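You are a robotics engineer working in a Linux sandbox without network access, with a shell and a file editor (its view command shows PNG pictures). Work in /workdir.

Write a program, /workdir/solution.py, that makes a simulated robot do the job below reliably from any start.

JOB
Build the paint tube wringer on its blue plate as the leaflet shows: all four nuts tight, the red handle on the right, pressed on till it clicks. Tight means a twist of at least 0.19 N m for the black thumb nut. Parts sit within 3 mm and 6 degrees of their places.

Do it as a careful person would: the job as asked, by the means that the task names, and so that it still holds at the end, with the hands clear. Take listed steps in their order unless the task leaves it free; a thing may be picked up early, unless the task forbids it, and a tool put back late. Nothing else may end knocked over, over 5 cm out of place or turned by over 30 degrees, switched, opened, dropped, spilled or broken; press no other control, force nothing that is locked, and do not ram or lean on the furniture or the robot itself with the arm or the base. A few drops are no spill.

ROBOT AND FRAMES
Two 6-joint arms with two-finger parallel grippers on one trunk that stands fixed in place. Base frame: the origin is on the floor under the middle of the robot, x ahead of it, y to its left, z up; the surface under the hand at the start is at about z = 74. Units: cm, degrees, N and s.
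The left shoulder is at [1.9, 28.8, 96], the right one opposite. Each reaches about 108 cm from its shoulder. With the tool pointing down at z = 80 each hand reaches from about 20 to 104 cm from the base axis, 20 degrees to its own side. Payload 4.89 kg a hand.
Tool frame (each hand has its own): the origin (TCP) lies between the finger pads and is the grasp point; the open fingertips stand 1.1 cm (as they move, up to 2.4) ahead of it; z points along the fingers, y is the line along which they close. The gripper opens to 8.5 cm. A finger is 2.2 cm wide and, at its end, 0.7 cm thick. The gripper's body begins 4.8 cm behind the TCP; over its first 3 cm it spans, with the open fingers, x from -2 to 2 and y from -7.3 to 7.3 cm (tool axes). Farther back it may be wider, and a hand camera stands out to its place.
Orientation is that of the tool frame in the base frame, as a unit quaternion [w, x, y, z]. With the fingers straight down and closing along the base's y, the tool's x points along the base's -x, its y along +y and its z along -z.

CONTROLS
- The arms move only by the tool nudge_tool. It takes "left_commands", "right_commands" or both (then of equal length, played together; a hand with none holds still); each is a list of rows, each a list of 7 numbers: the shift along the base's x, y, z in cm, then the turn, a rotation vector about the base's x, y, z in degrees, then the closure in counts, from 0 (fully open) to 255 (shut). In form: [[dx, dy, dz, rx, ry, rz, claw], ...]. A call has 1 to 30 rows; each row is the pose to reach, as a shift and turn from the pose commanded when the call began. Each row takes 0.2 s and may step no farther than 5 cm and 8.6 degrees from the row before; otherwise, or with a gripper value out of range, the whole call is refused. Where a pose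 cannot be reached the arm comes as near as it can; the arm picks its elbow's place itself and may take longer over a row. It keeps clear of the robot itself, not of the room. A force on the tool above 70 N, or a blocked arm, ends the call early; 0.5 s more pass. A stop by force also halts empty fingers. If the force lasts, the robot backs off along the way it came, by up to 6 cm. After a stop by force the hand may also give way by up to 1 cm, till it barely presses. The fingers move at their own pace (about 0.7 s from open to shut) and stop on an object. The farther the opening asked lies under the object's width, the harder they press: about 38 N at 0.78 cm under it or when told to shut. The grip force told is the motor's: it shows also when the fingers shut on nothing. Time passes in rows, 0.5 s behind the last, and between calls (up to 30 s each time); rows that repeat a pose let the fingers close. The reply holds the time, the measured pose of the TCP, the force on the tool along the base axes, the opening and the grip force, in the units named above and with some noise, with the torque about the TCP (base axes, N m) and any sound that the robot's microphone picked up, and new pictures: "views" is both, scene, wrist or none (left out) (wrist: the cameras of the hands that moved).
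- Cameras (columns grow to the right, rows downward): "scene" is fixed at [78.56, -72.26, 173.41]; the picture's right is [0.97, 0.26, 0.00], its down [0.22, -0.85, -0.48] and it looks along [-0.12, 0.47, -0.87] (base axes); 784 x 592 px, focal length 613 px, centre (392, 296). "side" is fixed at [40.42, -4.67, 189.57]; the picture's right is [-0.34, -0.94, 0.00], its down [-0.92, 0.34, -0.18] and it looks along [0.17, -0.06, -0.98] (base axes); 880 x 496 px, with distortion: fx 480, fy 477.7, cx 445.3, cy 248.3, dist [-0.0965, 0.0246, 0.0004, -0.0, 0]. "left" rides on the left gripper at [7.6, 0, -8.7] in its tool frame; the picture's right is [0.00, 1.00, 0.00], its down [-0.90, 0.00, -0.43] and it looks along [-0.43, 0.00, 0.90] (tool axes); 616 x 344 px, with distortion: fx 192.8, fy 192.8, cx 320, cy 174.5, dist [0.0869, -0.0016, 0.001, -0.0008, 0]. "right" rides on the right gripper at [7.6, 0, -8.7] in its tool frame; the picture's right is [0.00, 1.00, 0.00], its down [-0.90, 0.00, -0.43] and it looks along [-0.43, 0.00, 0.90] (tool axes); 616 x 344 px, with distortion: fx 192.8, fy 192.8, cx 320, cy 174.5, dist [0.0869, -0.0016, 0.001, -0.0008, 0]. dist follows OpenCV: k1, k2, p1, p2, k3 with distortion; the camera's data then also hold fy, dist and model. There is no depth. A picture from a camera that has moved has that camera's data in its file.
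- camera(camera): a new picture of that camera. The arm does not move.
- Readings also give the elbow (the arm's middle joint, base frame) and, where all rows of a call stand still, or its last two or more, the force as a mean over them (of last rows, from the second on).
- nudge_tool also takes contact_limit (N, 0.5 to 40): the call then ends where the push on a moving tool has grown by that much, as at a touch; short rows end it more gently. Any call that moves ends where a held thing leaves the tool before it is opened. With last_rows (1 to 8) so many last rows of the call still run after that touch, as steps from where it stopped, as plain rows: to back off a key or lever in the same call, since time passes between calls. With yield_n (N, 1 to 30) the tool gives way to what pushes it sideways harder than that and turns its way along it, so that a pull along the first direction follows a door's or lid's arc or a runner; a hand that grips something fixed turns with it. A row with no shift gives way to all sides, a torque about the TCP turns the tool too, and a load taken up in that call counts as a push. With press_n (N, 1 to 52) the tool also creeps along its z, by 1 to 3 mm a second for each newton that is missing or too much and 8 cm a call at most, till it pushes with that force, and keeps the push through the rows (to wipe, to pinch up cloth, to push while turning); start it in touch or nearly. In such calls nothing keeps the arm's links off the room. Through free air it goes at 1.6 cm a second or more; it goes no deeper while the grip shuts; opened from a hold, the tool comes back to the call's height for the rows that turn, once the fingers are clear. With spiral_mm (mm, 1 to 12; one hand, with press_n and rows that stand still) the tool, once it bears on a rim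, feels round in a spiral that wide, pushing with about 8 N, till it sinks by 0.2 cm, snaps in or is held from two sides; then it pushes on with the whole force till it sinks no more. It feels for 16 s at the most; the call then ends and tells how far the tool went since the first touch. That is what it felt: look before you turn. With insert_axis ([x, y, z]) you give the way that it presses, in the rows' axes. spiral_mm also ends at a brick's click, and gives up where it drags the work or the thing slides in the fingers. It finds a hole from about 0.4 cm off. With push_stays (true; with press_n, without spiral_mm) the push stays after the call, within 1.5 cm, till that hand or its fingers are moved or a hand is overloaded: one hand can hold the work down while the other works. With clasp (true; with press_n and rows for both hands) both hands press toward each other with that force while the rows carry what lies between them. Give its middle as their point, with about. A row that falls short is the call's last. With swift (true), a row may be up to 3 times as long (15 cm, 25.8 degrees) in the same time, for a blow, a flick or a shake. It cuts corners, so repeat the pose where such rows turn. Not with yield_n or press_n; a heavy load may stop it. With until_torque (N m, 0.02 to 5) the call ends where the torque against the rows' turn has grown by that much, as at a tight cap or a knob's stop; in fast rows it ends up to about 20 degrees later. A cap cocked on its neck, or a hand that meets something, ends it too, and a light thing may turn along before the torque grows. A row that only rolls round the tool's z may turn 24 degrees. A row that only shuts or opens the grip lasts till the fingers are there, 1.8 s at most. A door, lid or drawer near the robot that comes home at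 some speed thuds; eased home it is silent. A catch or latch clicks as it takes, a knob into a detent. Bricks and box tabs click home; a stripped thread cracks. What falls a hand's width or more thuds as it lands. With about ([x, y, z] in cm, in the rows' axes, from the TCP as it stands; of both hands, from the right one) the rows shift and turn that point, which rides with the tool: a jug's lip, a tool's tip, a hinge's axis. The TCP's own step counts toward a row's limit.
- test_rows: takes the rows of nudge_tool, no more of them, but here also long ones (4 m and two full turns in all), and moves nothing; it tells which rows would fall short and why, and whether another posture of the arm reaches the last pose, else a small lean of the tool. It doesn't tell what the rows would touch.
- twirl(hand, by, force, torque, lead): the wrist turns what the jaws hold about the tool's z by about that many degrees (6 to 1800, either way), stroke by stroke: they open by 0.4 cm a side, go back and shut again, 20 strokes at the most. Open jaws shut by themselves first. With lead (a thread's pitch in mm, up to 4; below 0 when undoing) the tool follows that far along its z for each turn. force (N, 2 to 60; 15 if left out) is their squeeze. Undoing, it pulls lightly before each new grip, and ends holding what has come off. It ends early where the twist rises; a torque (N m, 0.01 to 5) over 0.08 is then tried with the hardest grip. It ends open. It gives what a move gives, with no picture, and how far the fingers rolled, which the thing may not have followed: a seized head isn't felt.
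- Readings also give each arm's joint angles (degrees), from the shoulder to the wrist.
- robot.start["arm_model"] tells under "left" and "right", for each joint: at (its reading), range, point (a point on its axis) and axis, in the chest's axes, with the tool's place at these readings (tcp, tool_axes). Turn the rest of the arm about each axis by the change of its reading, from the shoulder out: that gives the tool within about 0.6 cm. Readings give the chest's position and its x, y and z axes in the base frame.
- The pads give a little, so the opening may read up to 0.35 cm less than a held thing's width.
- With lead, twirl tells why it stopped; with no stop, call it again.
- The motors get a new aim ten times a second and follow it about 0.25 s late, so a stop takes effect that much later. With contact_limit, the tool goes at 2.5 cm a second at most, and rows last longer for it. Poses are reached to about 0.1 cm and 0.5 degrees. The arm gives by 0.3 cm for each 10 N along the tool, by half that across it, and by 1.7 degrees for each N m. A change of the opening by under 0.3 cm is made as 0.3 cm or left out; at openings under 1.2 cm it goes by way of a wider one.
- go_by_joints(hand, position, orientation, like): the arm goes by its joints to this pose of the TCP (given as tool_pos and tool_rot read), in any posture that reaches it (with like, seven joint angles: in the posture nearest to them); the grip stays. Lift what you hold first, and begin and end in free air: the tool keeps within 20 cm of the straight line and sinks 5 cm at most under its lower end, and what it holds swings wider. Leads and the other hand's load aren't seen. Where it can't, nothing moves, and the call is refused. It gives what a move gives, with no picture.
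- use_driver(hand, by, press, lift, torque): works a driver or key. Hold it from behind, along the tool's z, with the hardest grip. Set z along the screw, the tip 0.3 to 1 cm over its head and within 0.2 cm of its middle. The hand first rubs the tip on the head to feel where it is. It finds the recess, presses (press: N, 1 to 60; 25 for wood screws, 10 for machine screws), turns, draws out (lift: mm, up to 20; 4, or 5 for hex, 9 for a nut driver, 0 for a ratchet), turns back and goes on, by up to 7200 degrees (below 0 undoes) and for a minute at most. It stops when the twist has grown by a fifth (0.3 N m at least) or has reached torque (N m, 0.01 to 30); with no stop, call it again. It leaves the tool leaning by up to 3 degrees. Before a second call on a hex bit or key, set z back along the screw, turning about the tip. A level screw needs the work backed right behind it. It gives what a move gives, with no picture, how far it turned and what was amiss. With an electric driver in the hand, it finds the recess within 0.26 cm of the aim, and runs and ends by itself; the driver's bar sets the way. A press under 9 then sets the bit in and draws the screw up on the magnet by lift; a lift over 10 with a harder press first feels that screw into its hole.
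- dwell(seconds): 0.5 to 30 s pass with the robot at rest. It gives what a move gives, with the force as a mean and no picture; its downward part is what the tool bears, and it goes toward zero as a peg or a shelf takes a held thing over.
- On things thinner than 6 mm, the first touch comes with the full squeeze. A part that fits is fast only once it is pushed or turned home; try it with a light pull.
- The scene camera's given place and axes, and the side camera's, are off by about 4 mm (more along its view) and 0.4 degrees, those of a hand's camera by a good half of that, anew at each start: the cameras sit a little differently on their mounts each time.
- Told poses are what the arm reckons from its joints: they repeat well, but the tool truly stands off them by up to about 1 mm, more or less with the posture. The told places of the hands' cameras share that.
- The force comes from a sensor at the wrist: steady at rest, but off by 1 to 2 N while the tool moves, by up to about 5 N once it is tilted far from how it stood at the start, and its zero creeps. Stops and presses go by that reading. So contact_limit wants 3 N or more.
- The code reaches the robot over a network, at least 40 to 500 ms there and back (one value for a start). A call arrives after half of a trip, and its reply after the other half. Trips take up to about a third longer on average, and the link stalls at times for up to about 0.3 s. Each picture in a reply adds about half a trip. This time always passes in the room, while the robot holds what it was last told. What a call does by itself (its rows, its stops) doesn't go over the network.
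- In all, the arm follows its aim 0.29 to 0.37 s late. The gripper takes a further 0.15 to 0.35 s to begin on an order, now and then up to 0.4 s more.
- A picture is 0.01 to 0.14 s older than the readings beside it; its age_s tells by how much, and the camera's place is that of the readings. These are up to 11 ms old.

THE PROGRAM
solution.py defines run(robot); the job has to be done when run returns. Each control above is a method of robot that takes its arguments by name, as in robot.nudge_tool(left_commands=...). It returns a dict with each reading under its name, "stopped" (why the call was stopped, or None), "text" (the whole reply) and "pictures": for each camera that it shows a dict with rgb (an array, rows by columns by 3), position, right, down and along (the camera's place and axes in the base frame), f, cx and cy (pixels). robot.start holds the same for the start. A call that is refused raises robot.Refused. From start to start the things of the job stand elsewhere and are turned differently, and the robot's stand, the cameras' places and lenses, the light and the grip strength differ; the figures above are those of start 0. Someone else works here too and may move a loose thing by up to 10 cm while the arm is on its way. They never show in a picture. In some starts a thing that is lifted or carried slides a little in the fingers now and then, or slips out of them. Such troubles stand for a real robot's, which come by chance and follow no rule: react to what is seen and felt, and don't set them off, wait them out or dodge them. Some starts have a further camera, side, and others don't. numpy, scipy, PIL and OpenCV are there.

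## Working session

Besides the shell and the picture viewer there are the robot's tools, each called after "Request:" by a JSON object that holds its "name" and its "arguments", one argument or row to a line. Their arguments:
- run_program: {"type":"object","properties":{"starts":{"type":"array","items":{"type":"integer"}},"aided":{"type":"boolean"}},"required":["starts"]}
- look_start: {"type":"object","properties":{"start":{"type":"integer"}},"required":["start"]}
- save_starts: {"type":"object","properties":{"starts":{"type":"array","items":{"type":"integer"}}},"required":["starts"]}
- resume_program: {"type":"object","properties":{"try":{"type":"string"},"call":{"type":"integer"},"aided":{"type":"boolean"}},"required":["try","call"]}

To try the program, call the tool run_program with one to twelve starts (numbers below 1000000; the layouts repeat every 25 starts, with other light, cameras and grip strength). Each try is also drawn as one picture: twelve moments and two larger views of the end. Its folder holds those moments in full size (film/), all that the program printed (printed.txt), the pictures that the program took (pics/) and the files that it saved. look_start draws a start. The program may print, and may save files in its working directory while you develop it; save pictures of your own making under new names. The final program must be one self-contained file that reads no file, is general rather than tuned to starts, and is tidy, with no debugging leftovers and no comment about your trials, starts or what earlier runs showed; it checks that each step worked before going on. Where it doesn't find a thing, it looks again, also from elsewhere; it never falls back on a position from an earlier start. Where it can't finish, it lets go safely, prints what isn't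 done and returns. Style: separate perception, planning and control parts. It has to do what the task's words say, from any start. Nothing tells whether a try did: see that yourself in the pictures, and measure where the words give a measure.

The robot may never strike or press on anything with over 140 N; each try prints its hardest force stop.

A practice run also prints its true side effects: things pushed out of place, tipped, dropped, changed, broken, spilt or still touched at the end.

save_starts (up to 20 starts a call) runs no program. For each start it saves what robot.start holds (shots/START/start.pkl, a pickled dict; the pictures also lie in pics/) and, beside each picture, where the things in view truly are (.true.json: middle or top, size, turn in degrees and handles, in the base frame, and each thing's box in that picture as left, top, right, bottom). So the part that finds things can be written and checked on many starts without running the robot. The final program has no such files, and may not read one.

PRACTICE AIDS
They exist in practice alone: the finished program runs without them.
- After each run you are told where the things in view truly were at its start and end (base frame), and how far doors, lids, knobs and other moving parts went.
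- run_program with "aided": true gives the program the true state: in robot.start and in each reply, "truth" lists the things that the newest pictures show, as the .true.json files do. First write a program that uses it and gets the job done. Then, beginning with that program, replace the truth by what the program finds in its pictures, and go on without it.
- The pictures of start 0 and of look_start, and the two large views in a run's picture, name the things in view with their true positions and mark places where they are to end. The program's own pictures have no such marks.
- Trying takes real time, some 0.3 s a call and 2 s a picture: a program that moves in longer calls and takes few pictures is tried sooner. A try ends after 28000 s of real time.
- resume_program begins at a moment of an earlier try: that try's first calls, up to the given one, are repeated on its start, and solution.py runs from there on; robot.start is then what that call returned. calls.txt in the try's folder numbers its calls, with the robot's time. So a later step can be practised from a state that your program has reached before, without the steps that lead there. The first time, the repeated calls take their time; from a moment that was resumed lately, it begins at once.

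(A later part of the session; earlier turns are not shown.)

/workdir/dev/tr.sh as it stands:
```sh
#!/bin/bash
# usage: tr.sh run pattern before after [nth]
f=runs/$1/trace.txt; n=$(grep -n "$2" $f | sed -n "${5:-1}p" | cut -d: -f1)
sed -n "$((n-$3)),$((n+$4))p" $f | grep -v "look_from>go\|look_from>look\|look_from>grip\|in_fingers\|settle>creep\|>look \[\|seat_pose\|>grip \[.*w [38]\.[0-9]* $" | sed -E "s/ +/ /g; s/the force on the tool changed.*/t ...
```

```bash
cd /workdir && sed -n 1405,1418p runs/024_start130/trace.txt | sed -E 's/ +/ /g' | cut -c1-150; grep "= locate thumb" runs/024_start130/trace.txt | awk '{for(i=1;i<=NF;i++) if($i ~ /^sc/ && substr($i,3)+0>0.44) print}' | sed -E 's/ +/ /g' | cut -c1-130 | tail -14; echo; dev/tr.sh 024_start133 "cpu1035" 4 12 1 200; grep -n "cpu1035" -B12 runs/024_start133/trace.txt | grep "#" | tail -1 | cut -c1-40; grep -A1 take_stock runs/024_start133/trace.txt | cut -c1-80
```

```text
 thumb nut [ 76.98 -15.23 78.26 -38.97 175.73 -0. ] tilt180 sc0.36 ev27 TRUE-[ 4.12 -4.07 4.44] tilt 0 cpu7.6
#1011 3675s r find>inspect>look_from>go>move [ 76.95 -15.3 88.83] yaw81 ln0 F [ 0.6 -0.1 -0.5] w 8.52 
#1012 3676s r find>inspect>look_from>look [ 76.96 -15.29 88.83] yaw81 ln0 F [ 0.3 -0.1 -0.9] w 8.52 
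#1013 3681s r find>inspect>look_from>go>move [ 77. -15.19 88.74] yaw-39 ln0 F [-0.4 -0.3 -0.9] w 8.52 
#1014 3683s r find>inspect>look_from>look [ 77. -15.19 88.76] yaw-39 ln0 F [-0.3 -0.5 -0.6] w 8.52 
 = locate thumb nut [ 77.14 -16. 78.42 0.08 -90. 0.08] tilt90 sc0.45 ev20 TRUE-[ 3.96 -3.3 4.28] tilt 0 cpu3.4
 = lacks_hole False cpu0.0
 = grasp_for_seat None cpu0.2
 = grasp_to_shift None cpu62.0
 = grasp_to_shift None cpu53.3
 = way_to_drag None cpu0.1
 = way_to_drag None cpu0.1
 ! TROUBLE it lies where the fingers cannot take it
#1015 3715s r recover>withdraw>move [ 77. -15.19 88.76] yaw-39 ln0 F [-0.2 -0.8 -0.2] w 8.52 
 = locate thumb nut [ 61.23 -42.69 75.59 0. -0. -14.89] tilt0 sc0.80 ev82 TRUE-[-0.03 -0.01 -0.19] tilt 0 cpu1.8
 = locate thumb nut [ 65.04 -13.02 74.79 -0. 0. 136.15] tilt0 sc0.86 ev94 TRUE-[-0.04 0.02 -0.19] tilt 0 cpu2.1
 = locate thumb nut [ 66.01 -45.48 75.59 0. -0. -17.09] tilt0 sc0.78 ev74 TRUE-[-0.01 -0.02 -0.19] tilt 0 cpu2.1
 = locate thumb nut [ 56.33 -44.87 74.9 -11.72 -13.34 4.63] tilt18 sc0.81 ev80 TRUE-[-0.03 -0.03 -0.1 ] tilt 16 cpu1.8
 = locate thumb nut [ 63.7 -53.97 75.08 44.77 -7. 13.54] tilt45 sc0.85 ev79 TRUE-[-0. -0.03 -0.08] tilt 46 cpu1.7
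 = locate thumb nut [ 76.79 -12.14 79.39 4.84 -101.35 -6.24] tilt101 sc0.45 ev24 TRUE-[-0.89 3.44 3.31] tilt 0 cpu3.4
 = locate thumb nut [85.79 45.35 75.07 1.74 -3.89 -7.47] tilt4 sc0.73 ev48 TRUE-[ -4.69 -54.05 7.63] tilt 0 cpu2.2
 = locate thumb nut [ 77.14 -16. 78.42 0.08 -90. 0.08] tilt90 sc0.45 ev20 TRUE-[ 3.96 -3.3 4.28] tilt 0 cpu3.4
 = locate thumb nut [ 77.17 -15.81 77.7 -136.06 -9.81 109.83] tilt102 sc0.46 ev29 TRUE-[ 3.93 -3.49 5. ] tilt 0 cpu3.8
 = locate thumb nut [85.79 45.34 75.04 0. -0. -2.13] tilt0 sc0.71 ev42 TRUE-[ -4.69 -54.04 7.66] tilt 0 cpu2.0
 = locate thumb nut [ 85.83 45.3 75.36 16.07 155.49 -3.46] tilt156 sc0.69 ev51 TRUE-[ -4.73 -54. 7.34] tilt 0 cpu2.1

 = locate silver roller [ 79.1 -28.08 75.25 -0. -0. 135.12] tilt0 sc0.72 ev112 TRUE-[ 0. 0.08 -0.05] tilt 89
 = grasp_for_seat None
 = grasp_to_shift None
 = grasp_to_shift None
 = locate gold roller [ 78.98 -37.58 76.8 5.71 -36.32 17.27] tilt0 sc0.66 ev107 TRUE-[ 0.22 -0.82 -0.1 ] tilt 90
 = set_down_pose [ 41. -21. 76.83 90. 155.88 0. ]
 = grasp_to_shift [Grasp([ 0. 0. 1.68 127.28 127.28 0. ] w2.3 o3.5 seat0), [ 78.98 -37.58 78.47 -105.93 -145.49 0.07]]
#305 751s r fetch>make_room>shift>pick_up>grip [ 78.91 -37.51 84.63] ln0 F [ 0.3 0.3 -1.2] w 3.48 ['hardest press of base, trunk or arm so far: 74 N', 'stops so far: 1']
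#306 754s r fetch>make_room>shift>pick_up>go [ 78.93 -37.58 84.68] ln0 F [ 0.4 0.5 -1.3] w 3.48 ['hardest press of base, trunk or arm so far: 74 N', 'stops so far: 1']
#307 756s r fetch>make_room>shift>pick_up>go [ 78.94 -37.57 82.47] ln0 F [ 0.4 0.6 -0.3] w 3.48 ['hardest press of base, trunk or arm so far: 74 N', 'stops so far: 1']
439-#300 697s r find>inspect>look_from>l
   = take_stock 
      plate [ 67.5  -19.01  74.     0.     0.    -0.01] tilt0 sc0.66 ev696 
```

```bash
cd /workdir; grep -n "hardest press" runs/024_start133/trace.txt | head -5; wc -l src/*.py
```

```text
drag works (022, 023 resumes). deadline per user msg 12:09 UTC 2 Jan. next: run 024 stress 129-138
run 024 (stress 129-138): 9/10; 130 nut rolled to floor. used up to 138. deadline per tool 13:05
153:#99 244s r fetch>shift>pick_up>feel [72.86 10.36 77.  ] yaw43 ln45 F [1.2 0.6 0.7] w 8.53 ['the right forearm leant on something, up to 75 N', 'hardest press of base, trunk or arm so far: 74 N', 'stops so far: 1', 'stopped in row 8 (right hand): the arm was blocked (forearm on something outside); the commanded pose is now t']
155:#100 245s r recover>withdraw>move [72.09  9.66 78.08] yaw43 ln45 F [1.1 0.5 0.3] w 8.53 ['hardest press of base, trunk or arm so far: 74 N', 'stops so far: 1']
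156:#101 250s r find>inspect>look_from>go>move [76.21 12.82 82.83] yaw158 ln0 F [0.9 0.1 0. ] w 8.53 ['hardest press of base, trunk or arm so far: 74 N', 'stops so far: 1']
157:#102 251s r find>inspect>look_from>look [76.22 12.82 82.83] yaw158 ln0 F [ 0.8  0.  -0.1] w 8.53 ['hardest press of base, trunk or arm so far: 74 N', 'stops so far: 1']
158:#103 255s r find>inspect>look_from>go>move [76.31 12.86 82.83] yaw38 ln0 F [ 0.1  1.4 -1.1] w 8.53 ['hardest press of base, trunk or arm so far: 74 N', 'stops so far: 1']
   212 src/a_geometry.py
   268 src/b_parts.py
   734 src/c_perception.py
   421 src/d_planning.py
   630 src/e_control.py
  2265 total
```

```bash
cd /workdir; sed -n 130,160p runs/024_start133/trace.txt | cut -c1-420; grep -l "leant on" runs/*/trace.txt; grep -c "leant on" runs/*/trace.txt | grep -v ":0"
```

```text
#83 196s r find>look_around>look_from>go>move [75.96 -2.37 88.94] yaw-80 ln0 F [0.6 0.4 0.9] w 6.6 
#84 197s r find>look_around>look_from>grip [75.97 -2.37 88.94] yaw-80 ln0 F [0.7 0.4 0.9] w 8.53 
#85 198s r find>look_around>look_from>look [75.97 -2.37 88.94] yaw-80 ln0 F [0.7 0.6 0.5] w 8.53 
#86 202s r find>look_around>look_from>go>move [76.01 -2.36 89.07] yaw29 ln0 F [0.3 1.  0.1] w 8.53 
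#87 203s r find>look_around>look_from>look [76.01 -2.36 89.08] yaw29 ln0 F [ 0.7  0.9 -0.2] w 8.53 
#88 208s r find>look_around>look_from>go>move [76.   -2.33 88.9 ] yaw140 ln0 F [ 0.1 -0.1  0.4] w 8.53 
#89 209s r find>look_around>look_from>look [76.   -2.33 88.91] yaw140 ln0 F [-0.1  0.   0.6] w 8.53 
   = search 
      cheek [ 76.26  12.92  74.87 -43.38 -99.43  99.43] tilt90 sc0.82 ev133 TRUE-[-0.06 -0.02 -0.07] tilt 90 cpu7.3
#90 218s r find>inspect>look_from>go>move [76.27 12.94 89.  ] yaw158 ln0 F [ 0.2 -0.6 -0.1] w 8.53 
#91 221s r find>inspect>look_from>go>creep>move [76.2  12.95 82.81] yaw158 ln0 F [ 0.5  0.4 -0.1] w 8.53 
#92 222s r find>inspect>look_from>look [76.2  12.95 82.83] yaw158 ln0 F [ 0.8  0.3 -0.1] w 8.53 
#93 227s r find>inspect>look_from>go>move [76.27 12.92 82.92] yaw38 ln0 F [ 1.   0.7 -0.5] w 8.53 
#94 228s r find>inspect>look_from>look [76.27 12.92 82.91] yaw38 ln0 F [0.8 0.5 0. ] w 8.53 
   = locate cheek [ 76.23  12.91  74.85  84.44 -36.78 -36.78] tilt90 sc0.82 ev291 TRUE-[-0.03 -0.01 -0.05] tilt 90 cpu5.3
   = grasp_for_seat None cpu0.1
   = set_down_pose [  62.04   10.4    79.95  -35.16 -131.21  -14.56] cpu0.0
   = grasp_to_shift [Grasp([  -1.13    0.      2.82 -100.84  100.84  -41.77] w7.6 o8.5 seat0), [ 74.18  11.01  76.05 -50.02 127.23  20.72]] cpu0.2
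#95 236s r fetch>shift>pick_up>go>move [72.11  9.03 82.85] yaw43 ln45 F [0.9 1.5 1.4] w 8.53 
#96 238s r fetch>shift>pick_up>go>creep>move [72.13  9.11 78.9 ] yaw43 ln45 F [1.  0.4 0.8] w 8.53 
#97 239s r fetch>shift>pick_up>look [72.13  9.11 78.9 ] yaw43 ln45 F [0.8 0.8 0.7] w 8.53 
   = seen_again cheek [ 76.25  12.89  74.84  84.39 -36.93 -36.93] tilt90 sc0.70 ev0 TRUE-[-0.05  0.01 -0.04] tilt 90 cpu0.0
#98 241s r fetch>shift>pick_up>settle>creep>move [72.55  9.42 78.28] yaw43 ln45 F [1.  1.1 1. ] w 8.53 
#99 244s r fetch>shift>pick_up>feel [72.86 10.36 77.  ] yaw43 ln45 F [1.2 0.6 0.7] w 8.53 ['the right forearm leant on something, up to 75 N', 'hardest press of base, trunk or arm so far: 74 N', 'stops so far: 1', 'stopped in row 8 (right hand): the arm was blocked (forearm on something outside); the commanded pose is now t']
   ! TROUBLE the fingers met something on their way to it
#100 245s r recover>withdraw>move [72.09  9.66 78.08] yaw43 ln45 F [1.1 0.5 0.3] w 8.53 ['hardest press of base, trunk or arm so far: 74 N', 'stops so far: 1']
#101 250s r find>inspect>look_from>go>move [76.21 12.82 82.83] yaw158 ln0 F [0.9 0.1 0. ] w 8.53 ['hardest press of base, trunk or arm so far: 74 N', 'stops so far: 1']
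#102 251s r find>inspect>look_from>look [76.22 12.82 82.83] yaw158 ln0 F [ 0.8  0.  -0.1] w 8.53 ['hardest press of base, trunk or arm so far: 74 N', 'stops so far: 1']
#103 255s r find>inspect>look_from>go>move [76.31 12.86 82.83] yaw38 ln0 F [ 0.1  1.4 -1.1] w 8.53 ['hardest press of base, trunk or arm so far: 74 N', 'stops so far: 1']
#104 256s r find>inspect>look_from>look [76.31 12.86 82.83] yaw38 ln0 F [ 0.4  1.4 -0.8] w 8.53 ['hardest press of base, trunk or arm so far: 74 N', 'stops so far: 1']
   = locate cheek [ 76.25  12.9   74.84  84.41 -36.89 -36.89] tilt90 sc0.81 ev274 TRUE-[-0.05  0.   -0.04] tilt 90 cpu5.7
runs/019_start108/trace.txt
runs/020_start111/trace.txt
runs/021_start126/trace.txt
runs/024_start132/trace.txt
runs/024_start133/trace.txt
runs/024_start136/trace.txt
runs/019_start108/trace.txt:4
runs/020_start111/trace.txt:1
runs/021_start126/trace.txt:4
runs/024_start132/trace.txt:2
runs/024_start133/trace.txt:7
runs/024_start136/trace.txt:1
```

```bash
cd /workdir; cat src/d_planning.py
```

```text
# ======================================================================================
# Planning
# ======================================================================================

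STANDOFF = 4.0
STEEPEST = 62
MARGINS, TIGHTEST = (0.34, 0.22), 0.04


class Trouble(Exception):
    """A step did not go as planned."""


class Lost(Trouble):
    """A part was not found although the whole table was searched."""


def hand_pose(position, yaw=0.0, pointing=-Z):
    """A tool pose: turned by yaw about the vertical, then swung to point as asked."""
    return pose(position, swing(-Z, pointing) @ turn(yaw * Z) @ DOWN)


def backed(tool, distance=STANDOFF):
    return tool @ pose(-distance * Z)


def lean(tool):
    return angle_between(tool[:3, 2], -Z)


PARKED = {"left": hand_pose((45, 48, TABLE + 38)), "right": hand_pose((50, -55, TABLE + 34))}


def survey_poses(side, yaw):
    """Poses from which a hand's camera sees its side of the table, lane by lane."""
    lane, poses = [(49, 0), (60, 0), (72, 0), (82, 25)], []
    for y in (20,) if side == "left" else (-13, -46):
        poses += [hand_pose((x, y, TABLE + 23), yaw, turn(-slant * Y) @ -Z) for x, slant in lane]
        lane.reverse()
    return poses


def plate_poses(plate):
    """Poses from which the right hand's camera sees the plate and its studs from all sides."""
    return [hand_pose(plate.position + offset, yaw) for offset, yaw in (
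        ((0, 0, 15), -100), ((3, -4, 13), 0), ((3, 4, 13), 0), ((0, 0, 15), 100))]


class Reach:
    """Which tool poses an arm can take, and how its wrist gets from one to another."""

    def __init__(self, start, side):
        model = start["arm_model"][side]
        points = np.array(model["point"]) + start["chest position"]
        across, wrist_axis = np.array(model["axis"])[[1, 6]]
        tcp = np.array(model["tcp"]) + start["chest position"]
        wrist = points[6] + wrist_axis * ((points[5] - points[6]) @ wrist_axis)
        self.pivot = points[0]
        self.offset = (wrist - self.pivot) @ across
        self.hand, self.forehand = np.linalg.norm(wrist - [tcp, points[5]], axis=1)
        self.stretch = sum(np.linalg.norm(np.cross(b - a, across))
                           for a, b in ((points[1], points[3]), (points[3], points[4])))

    def _wrist(self, tool):
        """The wrist's place from the pivot, the normal of the arm's plane, and the way back."""
        wrist = tool[:3, 3] - self.hand * tool[:3, 2] - self.pivot
        span = max(np.hypot(*wrist[:2]), abs(self.offset))
        across = turn((heading(wrist) - np.degrees(np.arcsin(self.offset / span))) * Z) @ Y
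        return wrist, across, unit(np.cross(across, tool[:3, 2]))

    def wrist_frame(self, tool):
        """The pose of WRIST_JOINTS."""
        wrist, across, back = self._wrist(tool)
        inward = -np.sign(self.offset) * across
        return pose(wrist + self.pivot, np.column_stack([inward, back, np.cross(inward, back)]))

    def posture(self, tool):
        """How far the elbow is from straight (cm), and the turn of the last joint."""
        wrist, across, back = self._wrist(tool)
        spare = self.stretch - np.linalg.norm(np.cross(wrist + self.forehand * back, across))
        return spare, heading(back @ tool[:3, :2])

    def allows(self, *tools, slack=1.0):
        return all(slack < spare < self.stretch - 25 and abs(twist) < 172 - 5 * slack
                   for spare, twist in map(self.posture, tools))

    def drawn_in(self, tool):
        """The pose, moved toward the arm's pivot as far as is needed to reach it."""
        inward = unit((self.pivot - tool[:3, 3]) * (1, 1, 0))
        for _ in range(20):
            if self.posture(tool)[0] < 1.0:
                tool = shifted(tool, inward)
        return tool

    def yaw(self, tool):
        """The yaw of hand_pose, counted the way that the last joint can turn."""
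        upright = swing(tool[:3, 2], -Z) @ tool[:3, :3] @ DOWN
        guess = heading(tool[:3, 3] - self.pivot) + self.posture(tool)[1]
        return guess + wrapped(heading(upright[:, 0]) - guess)

    def line(self, start, end, shift_step, turn_step):
        """Poses from start to end, no farther apart than the steps."""
        def at(share):
            between = (1 - share) * start + share * end
            return hand_pose(between[:3, 3], yaws @ (1 - share, share), between[:3, 2])

        yaws = np.array([self.yaw(start), self.yaw(end)])
        angle = 8 * max(turn_between(at(k / 8), at((k + 1) / 8)) for k in range(8))
        length = np.linalg.norm(end[:3, 3] - start[:3, 3])
        count = int(np.ceil(max(length / shift_step, angle / turn_step, 1)))
        return [at(k / count) for k in range(1, count + 1)]


@dataclass(eq=False)
class Grasp:
    """A way to hold a part. `held` is the part's pose in the tool's frame."""

    kind: Kind
    held: np.ndarray
    width: float
    fit_for_seat: bool
    spare: float  # how much farther the fingers may reach over the part
    gap: float = 0.7  # how much wider than the part they come
    leeway: float = 0.0  # how much higher than planned the part may be let go

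    @property
    def opening(self):
        return round(min(self.width + self.gap, WIDEST), 1)

    def tool(self, place):
        return place @ inverse(self.held)

    def firmer(self, tool):
        """Deeper and wider forms of the grasp with their tool poses, down to the grasp itself."""
        depths = np.linspace(self.spare, 0, 1 + round(self.spare / 0.15))
        for deeper, gap in itertools.product(depths, (1.2, self.gap)):
            yield (replace(self, held=shifted(self.held, -deeper * Z), gap=gap),
                   backed(tool, -deeper))

    def laying(self, rest):
        """The tool's pose that lays the part at the origin in this way; None if it can't."""
        tool = self.tool(pose(self.kind.height(rest) * Z, rest))
        if lean(tool) > STEEPEST:
            return None
        fingers = [finger_solid(round(width, 1)).corners for width in (self.width, self.opening)]
        lacking = max(0, 0.1 - apply(tool, np.vstack(fingers))[:, 2].min())
        tool = shifted(tool, lacking * Z)
        low = lacking <= self.kind.hop + self.leeway
        return tool if low and apply(tool, WRIST.corners)[:, 2].min() > 0.3 else None

    def can_lay(self, rest):
        return self.laying(rest) is not None

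    def closed_on(self, held):
        """The grasp that results when the fingers square up a part that lies so between them."""
        x, _, z = held[:3, 3] - self.held[:3, 3]
        pitch = turn_vector(held[:3, :3] @ self.held[:3, :3].T)[1]
        return replace(self, held=nudged(self.held, np.array([x, 0, z, 0, pitch, 0])), leeway=0.25)


def grasps(thing):
    """The ways to pinch a thing with the very fingertips, each with its cost and tool pose."""
    kind, found = thing.kind, []
    for twin, site in itertools.product(kind.alike(unrolled(thing)), kind.sites):
        for roll, pitch in itertools.product(site.rolls, range(0, 360, 5)):
            frame = twin if site.axis is None else twin @ pose(rotation=turn(roll * site.axis))
            pointing = turn(pitch * site.across) @ (X if site.across is Z else -Z)
            slant = angle_between(frame[:3, :3] @ pointing, -Z)
            if slant > STEEPEST:
                continue
            cost = angle_between(pointing, -Z) + 0.7 * slant + 8 * kind.sites.index(site)
            for closing, aside in itertools.product((site.across, -site.across), (0, -0.8, 0.8)):
                straight = site is kind.sites[0] and pitch == aside == 0
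                most = kind.depth if straight else 0.75
                least = most - 0.3 if straight else 0.2 if aside else kind.shallowest
                axes = np.column_stack([np.cross(closing, pointing), closing, pointing])
                ahead = least + site.extra_depth(roll) - tip_ahead(site.width)
                grip = pose(site.point + axes @ (aside, 0, ahead), axes)
                grasp = Grasp(kind, inverse(grip), site.width, straight, most - least)
                found.append((cost + 60 * abs(aside), grasp, frame @ grip))
    return found


def unrolled(thing):
    """The thing's pose; a round one is rolled so that its line of closing is level."""
    kind, rotation = thing.kind, thing.place[:3, :3]
    if kind.round_about is None:
        return thing.place
    level = np.cross(Z + 0.001 * X, rotation @ kind.round_about)
    across = rotation @ kind.sites[0].across
    roll = np.degrees(np.arctan2(np.cross(across, level) @ rotation @ kind.round_about,
                                 across @ level))
    return thing.place @ pose(rotation=turn(roll * kind.round_about))


class Planner:
    """Plans the moves of one arm among the things on the bench."""

    def __init__(self, bench, reach, builders_reach):
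        self.bench, self.reach, self.builders_reach = bench, reach, builders_reach

    def shapes(self, tool, opening, grasp=None):
        shapes = [(finger_solid(round(opening, 1)), tool), (WRIST, tool),
                  (WRIST_JOINTS, self.reach.wrist_frame(tool))]
        return shapes + ([(grasp.kind.solid, tool @ grasp.held)] if grasp else [])

    def clearance(self, tool, opening, grasp=None, without=None):
        return self.bench.clearance(self.shapes(tool, opening, grasp), without)

    def lowest(self, tool, opening, grasp=None):
        return min(apply(place, solid.corners)[:, 2].min()
                   for solid, place in self.shapes(tool, opening, grasp))

    def route(self, start, goal, opening, grasp=None):
        """Two poses by which the way to the goal leads clear of everything: up and across."""
        ends = (start, goal)
        height = max(start[2, 3], goal[2, 3])
        if np.linalg.norm(start[:2, 3] - goal[:2, 3]) > 8:
            hang = max(end[2, 3] - self.lowest(end, opening, grasp) for end in ends)
            height = max(height, self.bench.headroom + hang)
        margins = [min(0.8, self.clearance(end, opening, grasp) - 0.15) for end in ends]
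        fronts = np.inf, self.bench.plate.position[0]  # the second keeps off the leaflet
        for front, lift in itertools.product(fronts, (0, 2, 4, 7, 11)):
            up, over = (self.reach.drawn_in(pose((min(end[0, 3], front), end[1, 3], height + lift),
                                                 end[:3, :3])) for end in ends)
            legs = [(start, up, margins[0]), (up, over, 1.0), (over, goal, margins[1])]
            if all(self.reach.allows(tool, slack=0.2)
                   and self.clearance(tool, opening, grasp) > margin
                   for a, b, margin in legs for tool in self.reach.line(a, b, 2.0, 12)):
                return up, over
        raise Trouble("there is no clear way for the arm")

    def way_back(self, tool):
        """Poses by which the empty hand draws back until its fingers are free to open and shut."""
        ways = [[backed(tool, back)] for back in np.arange(0, STANDOFF + 0.1, 0.5)]
        ways += [[backed(tool), shifted(backed(tool), up * Z)] for up in np.arange(0.5, 9, 0.5)]
        ways = [list(map(self.reach.drawn_in, way)) for way in ways]
        return next((way for way in ways if self.clearance(way[-1], WIDEST) > 1
                     and self.clearance(way[-1], 0) > 0.5), ways[-1])

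    def can_carry(self, grasp, tool, ends, without):
        """Whether a part can go from the tool's pose through these, no tighter than it lies."""
        margin = min(self.clearance(tool, grasp.width, grasp, without), 0.1) - 0.15
        starts = [shifted(tool, 0.5 * Z), *ends]
        return all(self.reach.allows(step, slack=0.2)
                   and self.clearance(step, grasp.width, grasp, without) > margin
                   for leg in zip(starts, ends) for step in self.reach.line(*leg, 0.5, 12))

    def way_out(self, tool, grasp, without=None):
        """The nearest pose from which a held part can be lifted straight up, if there is one."""
        shifts = [0 * X] + [far * spoke for far in (1.5, 3, 5) for spoke in spokes_round(Z)[::2]]
        for out in (shifted(tool, shift + 0.5 * Z) for shift in shifts):
            above = self.reach.drawn_in(shifted(out, 6 * Z))
            if self.can_carry(grasp, tool, [out, above], without):
                return out
        return None

    def ways_to_touch(self, thing):
        """Tool poses at which the tips of the shut fingers rest on the thing's top."""
        top = outermost(np.vstack(thing.pieces), Z)
        outward = heading(top - self.reach.pivot)
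        for slant, yaw in itertools.product((0, 15, 30, 45), (0, 90, -90, 45, -45)):
            tool = hand_pose((0, 0, 0), outward + yaw, turn(outward * Z) @ turn(-slant * Y) @ -Z)
            tool = shifted(tool, top - outermost(apply(tool, pad_solid(0).corners), -Z))
            steps = [shifted(tool, up * Z) for up in (0, 1.5, 3)]
            if self.reach.allows(*steps) and all(
                    self.clearance(step, 0, without=thing) > 0.3 for step in steps):
                yield tool

    def way_to_drag(self, thing):
        """A pose from which the fingertips can draw the thing into the open, and the shift."""
        spots, room = self.bench.free_spots()
        shifts = (spots[room > thing.kind.solid.radius + 3] - thing.position) * (1, 1, 0)
        inward = unit(self.builders_reach.pivot - thing.position)
        shifts = sorted(shifts, key=lambda shift: np.linalg.norm(shift) - 0.5 * shift @ inward)
        for shift, tool in itertools.product(shifts[:40], self.ways_to_touch(thing)):
            touch = Grasp(thing.kind, inverse(tool) @ thing.place, 0, False, 0)
            if self.can_carry(touch, tool, [shifted(tool, shift + 0.5 * Z)], thing):
                return tool, shift
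        return None

    def rings(self, thing):
        """Sets of poses from which the hand's camera sees the thing, the closest set first.

        Each maps a yaw to the pose and to the share of the thing that is hidden from there.
        """
        outward = heading(thing.position - self.reach.pivot)
        for slant, distance in itertools.product((0, 15, 30, 45), (8, 10.5, 13, 16)):
            pointing = turn(outward * Z) @ turn(-slant * Y) @ -Z
            tools = {yaw: hand_pose(thing.position - distance * pointing, outward + yaw, pointing)
                     for yaw in range(-150, 151, 30)}
            yield {yaw: (tool, self._hidden_share(thing, tool)) for yaw, tool in tools.items()
                   if self.reach.allows(tool) and self.clearance(tool, WIDEST) > 1.5
                   and self.lowest(tool, WIDEST) > self.bench.headroom - 0.5}

    def viewpoints(self, thing, now):
        """Two poses that show the thing from different sides; none if it is out of reach."""
        yaw_now = self.reach.yaw(now) - heading(thing.position - self.reach.pivot)
        for ring in self.rings(thing):
            costs = {(a, b): 400 * (ring[a][1] + ring[b][1]) + abs(abs(a - b) - 120)
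                     + 0.2 * abs(yaw_now - a) + 0.3 * abs(b)
                     for a in ring for b in ring if 90 <= abs(a - b) <= 150}
            if costs:
                return [ring[yaw][0] for yaw in min(costs, key=costs.get)]
        return []

    def seat_views(self, seat):
        """Poses above the studs from which the hand's camera looks across a cheek into a seat."""
        above = (*seat.position[:2], self.bench.level + STUD_TOP + 3)
        tools = [hand_pose(above, heading(seat.place[:3, 0]) + yaw) for yaw in (90, -90, 75, -75)]
        return list(filter(self.reach.allows, tools))

    def overlooks(self, point):
        """Poses from which the hand's camera sees the table around a point, from three sides."""
        outward, tools = heading(point - self.reach.pivot), []
        for yaw in (-110, 0, 110):
            for back in range(0, 30, 4):
                above = np.r_[point[:2], self.bench.level + 15] - back * (turn(outward * Z) @ X)
                tool = hand_pose(above, outward + yaw)
                if self.reach.allows(tool) and self.clearance(tool, WIDEST) > 1.5:
                    tools.append(tool)
                    break
        return tools

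    def _hidden_share(self, thing, tool):
        eye = apply(tool, CAMERA_MOUNT[:3, 3])
        points = apply(thing.place, 0.8 * thing.kind.solid.probes[::3])
        hidden = np.zeros(len(points), bool)
        for other in self.bench.others(thing):
            if other.apart(thing.position) < other.kind.solid.radius + 12:
                local = inverse(other.place)
                hidden |= other.kind.solid.hides(apply(local, points), apply(local, eye))
        return hidden.mean()

    def can_take(self, thing, grasp, tool, margin):
        return (self.lowest(tool, grasp.width) > self.bench.level + margin - 0.15
                and self.reach.allows(tool, shifted(tool, 2 * Z), backed(tool))
                and not any(np.linalg.norm(tool - other) < 1 for other in self.bench.blocked)
                and self.clearance(tool, grasp.width, without=thing) > margin
                and all(self.clearance(backed(tool, back), grasp.opening) > margin
                        for back in (0, 2, STANDOFF))
                and self.way_out(tool, grasp, thing) is not None)

    def ways_to_take(self, thing, suits, margins=MARGINS):
        """The grasps that suit and are clear of other things, with their tool poses, best first."""
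        options = [(cost + 0.02 * abs(self.reach.posture(tool)[1]), grasp, tool)
                   for cost, grasp, tool in grasps(thing) if suits(grasp)]
        options.sort(key=lambda option: option[0])
        for margin, (_, least, tool) in itertools.product(margins, options):
            if self.can_take(thing, least, tool, margin):
                yield next(way for way in least.firmer(tool)
                           if suits(way[0]) and self.can_take(thing, *way, margin - 1e-6))

    def grasp_for_seat(self, thing):
        """A grasp by which the thing can go straight into its seat, and the tool's pose."""
        return next(self.ways_to_take(thing, lambda grasp: grasp.fit_for_seat), None)

    def grasp_to_shift(self, thing):
        """A grasp by which the thing can be set down handier, as nearly upright as can be."""
        kind = thing.kind
        for margins, rest in itertools.product((MARGINS, [TIGHTEST]), kind.lays):
            if kind.tilt(rest) < kind.tilt(thing.place) + 40:
                ways = self.ways_to_take(thing, lambda grasp: grasp.can_lay(rest), margins)
                for grasp, tool in itertools.islice(ways, 6):
                    if self.set_down_pose(grasp, tool, [rest]) is not None:
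                        return replace(grasp, fit_for_seat=False), tool
        return None

    def can_right(self, thing):
        """Whether the thing stands upright or can be brought nearer to that in one go."""
        kind, tilt = thing.kind, thing.kind.tilt(thing.place)
        better = [rest for rest in kind.lays if kind.tilt(rest) < tilt - 30]
        return tilt < 80 or any(self.ways_to_take(
            thing, lambda grasp: any(map(grasp.can_lay, better)), margins=[0.4]))

    def handy_spots(self, kind, now):
        """Some bare spots that the building arm reaches: roomy ones near plate and hand first."""
        plate = self.bench.plate.position
        spots, room = self.bench.free_spots()
        to_plate, to_hand = (np.linalg.norm(spots - point, axis=1) for point in (plate, now[:3, 3]))
        spare = room - kind.solid.radius
        usable = (spare > 1.5) & (spots[:, 0] < plate[0] + 2) & (to_plate < 40)
        costs = to_hand + 2 * to_plate + 40 * np.maximum(4.5 - spare, 0)
        apart = []
        for point in spots[usable][np.argsort(costs[usable])]:
            if (len(apart) < 8 and all(np.linalg.norm(point - other) > 5 for other in apart)
                    and self.builders_reach.allows(hand_pose(point + 10 * Z), slack=3)):
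                apart.append(point)
        return apart

    def set_down_pose(self, grasp, now, rests):
        """A tool pose that lays the held part on bare table, so that work on it can go on."""
        for rest in filter(grasp.can_lay, rests):
            for tool in itertools.islice(self.ways_to_lay(grasp, rest, now), 16):
                if self.can_right(Thing(grasp.kind, tool @ grasp.held)):
                    return tool
        return None

    def ways_to_lay(self, grasp, rest, now):
        """Tool poses that lay the held part on the table in this way, the nearest first."""
        for point in self.handy_spots(grasp.kind, now):
            tools = [pose(point, turn(yaw * Z)) @ grasp.laying(rest) for yaw in range(0, 360, 30)]
            tools.sort(key=lambda tool: abs(self.reach.yaw(tool) - self.reach.yaw(now)))
            yield from (tool for tool in tools if self.can_leave(grasp, tool))

    def can_leave(self, grasp, tool):
        """Whether there is room to lower the held part to this pose and to let go of it."""
        return (self.reach.allows(tool, shifted(tool, 3 * Z), backed(tool), slack=3)
                and self.clearance(shifted(tool, 0.3 * Z), grasp.opening, grasp) > 0.3
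                and self.clearance(shifted(tool, 3 * Z), grasp.opening, grasp) > 1)

    def seat_pose(self, grasp, seat, now):
        """The tool's pose when the held part is in its seat."""
        tools = [grasp.tool(twin) for twin in grasp.kind.alike(seat)]
        tools = [tool for tool in tools if lean(tool) < 25 and self.reach.allows(tool)]
        if not tools:
            raise Trouble(f"the seat of the {grasp.kind.name} is out of reach")
        return min(tools, key=lambda tool: abs(self.reach.posture(tool)[1])
                   + 0.2 * abs(self.reach.yaw(tool) - self.reach.yaw(now)))
```

```bash
cd /workdir; grep -H "leant on" runs/*/trace.txt | cut -c1-330
```

```text
runs/019_start108/trace.txt:#189 444s r fetch>pick_up>feel [47.73 15.46 77.14] yaw202 ln60 F [-2.5 -0.7 -0.6] w 3.95 ['the right forearm leant on something, up to 70 N', 'hardest press of base, trunk or arm so far: 62 N', 'stops so far: 1', 'stopped in row 8 (right hand): the arm was blocked; the commanded pose is now the measur
runs/019_start108/trace.txt:#190 446s r recover>withdraw>move [45.74 14.66 78.43] yaw202 ln60 F [-1.4 -0.6 -1.1] w 3.95 ['the right forearm leant on something, up to 5 N', 'hardest press of base, trunk or arm so far: 62 N', 'stops so far: 1']
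runs/019_start108/trace.txt:#222 520s r fetch>pick_up>feel [47.64 15.41 77.19] yaw202 ln60 F [-2.1 -0.4 -0.6] w 3.99 ['the right forearm leant on something, up to 72 N', 'hardest press of base, trunk or arm so far: 66 N', 'stops so far: 2', 'stopped in row 8 (right hand): the arm was blocked; the commanded pose is now the measur
runs/019_start108/trace.txt:#223 522s r recover>withdraw>move [45.65 14.55 78.46] yaw202 ln60 F [-1.8 -0.2 -0.6] w 3.99 ['the right forearm leant on something, up to 5 N', 'hardest press of base, trunk or arm so far: 66 N', 'stops so far: 2']
runs/020_start111/trace.txt:#82 206s r fetch>set_down>lower_and_leave>feel [66.24 -1.67 80.13] yaw-120 ln60 F [ 0.1  0.  -2.4] w 2.8 ['the right forearm leant on something, up to 78 N', 'hardest press of base, trunk or arm so far: 76 N', 'stops so far: 1', 'stopped in row 11 (right hand): the arm was blocked (forearm on somethin
runs/021_start126/trace.txt:#143 381s r fetch>shift>pick_up>feel [ 57.76 -12.08  76.48] yaw166 ln60 F [-1.2  0.2  2. ] w 3.99 ['the right forearm leant on something, up to 21 N']
runs/021_start126/trace.txt:#144 383s r fetch>shift>pick_up>squeeze>grip [ 57.77 -12.07  76.54] yaw166 ln60 F [-1.7  1.   2.4] w 2.81 ['the right forearm leant on something, up to 24 N']
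runs/021_start126/trace.txt:#145 384s r fetch>shift>pick_up>look [ 57.77 -12.07  76.54] yaw166 ln60 F [-1.1  0.7  2. ] w 2.81 ['the right forearm leant on something, up to 21 N']
runs/021_start126/trace.txt:#146 386s r fetch>shift>pick_up>lift_out>move [ 57.82 -12.13  78.42] yaw166 ln60 F [-0.7  0.3  0.1] w 2.81 ['the right forearm leant on something, up to 21 N']
runs/024_start132/trace.txt:#1016 2717s r fetch>shift>pick_up>feel [ 75.54 -45.15  76.77] yaw-165 ln60 F [ 2.5 -3.1  0.7] w 3.6 ['the right forearm leant on something, up to 46 N', 'hardest press of base, trunk or arm so far: 46 N']
runs/024_start132/trace.txt:#1017 2719s r recover>withdraw>move [ 73.09 -45.86  77.91] yaw-165 ln60 F [ 2.7 -2.9  1. ] w 3.6 ['the right forearm leant on something, up to 49 N', 'hardest press of base, trunk or arm so far: 49 N']
runs/024_start133/trace.txt:#99 244s r fetch>shift>pick_up>feel [72.86 10.36 77.  ] yaw43 ln45 F [1.2 0.6 0.7] w 8.53 ['the right forearm leant on something, up to 75 N', 'hardest press of base, trunk or arm so far: 74 N', 'stops so far: 1', 'stopped in row 8 (right hand): the arm was blocked (forearm on something outside); the 
runs/024_start133/trace.txt:#110 276s r fetch>shift>pick_up>feel [74.13 10.92 76.39] yaw-137 ln40 F [0.  0.4 0.9] w 8.53 ['the right forearm leant on something, up to 61 N', 'hardest press of base, trunk or arm so far: 74 N', 'stops so far: 1']
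runs/024_start133/trace.txt:#111 278s r recover>withdraw>move [72.82  9.8  78.33] yaw-137 ln40 F [0.9 0.6 0.3] w 8.53 ['the right forearm leant on something, up to 63 N', 'hardest press of base, trunk or arm so far: 74 N', 'stops so far: 1']
runs/024_start133/trace.txt:#122 306s r fetch>shift>pick_up>feel [73.13 13.36 76.9 ] yaw43 ln45 F [0.6 0.9 0.5] w 3.56 ['the right forearm leant on something, up to 45 N', 'hardest press of base, trunk or arm so far: 74 N', 'stops so far: 1']
runs/024_start133/trace.txt:#123 308s r fetch>shift>pick_up>squeeze>grip [73.14 13.46 76.94] yaw43 ln45 F [0.2 1.3 2.6] w 2.81 ['the right forearm leant on something, up to 45 N', 'hardest press of base, trunk or arm so far: 74 N', 'stops so far: 1']
runs/024_start133/trace.txt:#124 308s r fetch>shift>pick_up>look [73.14 13.46 76.94] yaw43 ln45 F [1.7 2.2 2.8] w 2.81 ['the right forearm leant on something, up to 37 N', 'hardest press of base, trunk or arm so far: 74 N', 'stops so far: 1']
runs/024_start133/trace.txt:#125 310s r fetch>shift>pick_up>lift_out>move [73.27 13.38 78.63] yaw43 ln45 F [ 1.1  0.5 -1.4] w 2.81 ['the right forearm leant on something, up to 36 N', 'hardest press of base, trunk or arm so far: 74 N', 'stops so far: 1']
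runs/024_start136/trace.txt:#192 501s r fetch>shift>set_down>lower_and_leave>feel [66.47  0.52 80.29] yaw-120 ln61 F [ 1.5  1.1 -0.9] w 2.81 ['the right forearm leant on something, up to 80 N', 'hardest press of base, trunk or arm so far: 79 N', 'stops so far: 1', 'stopped in row 15 (right hand): the arm was blocked (forearm on 
```

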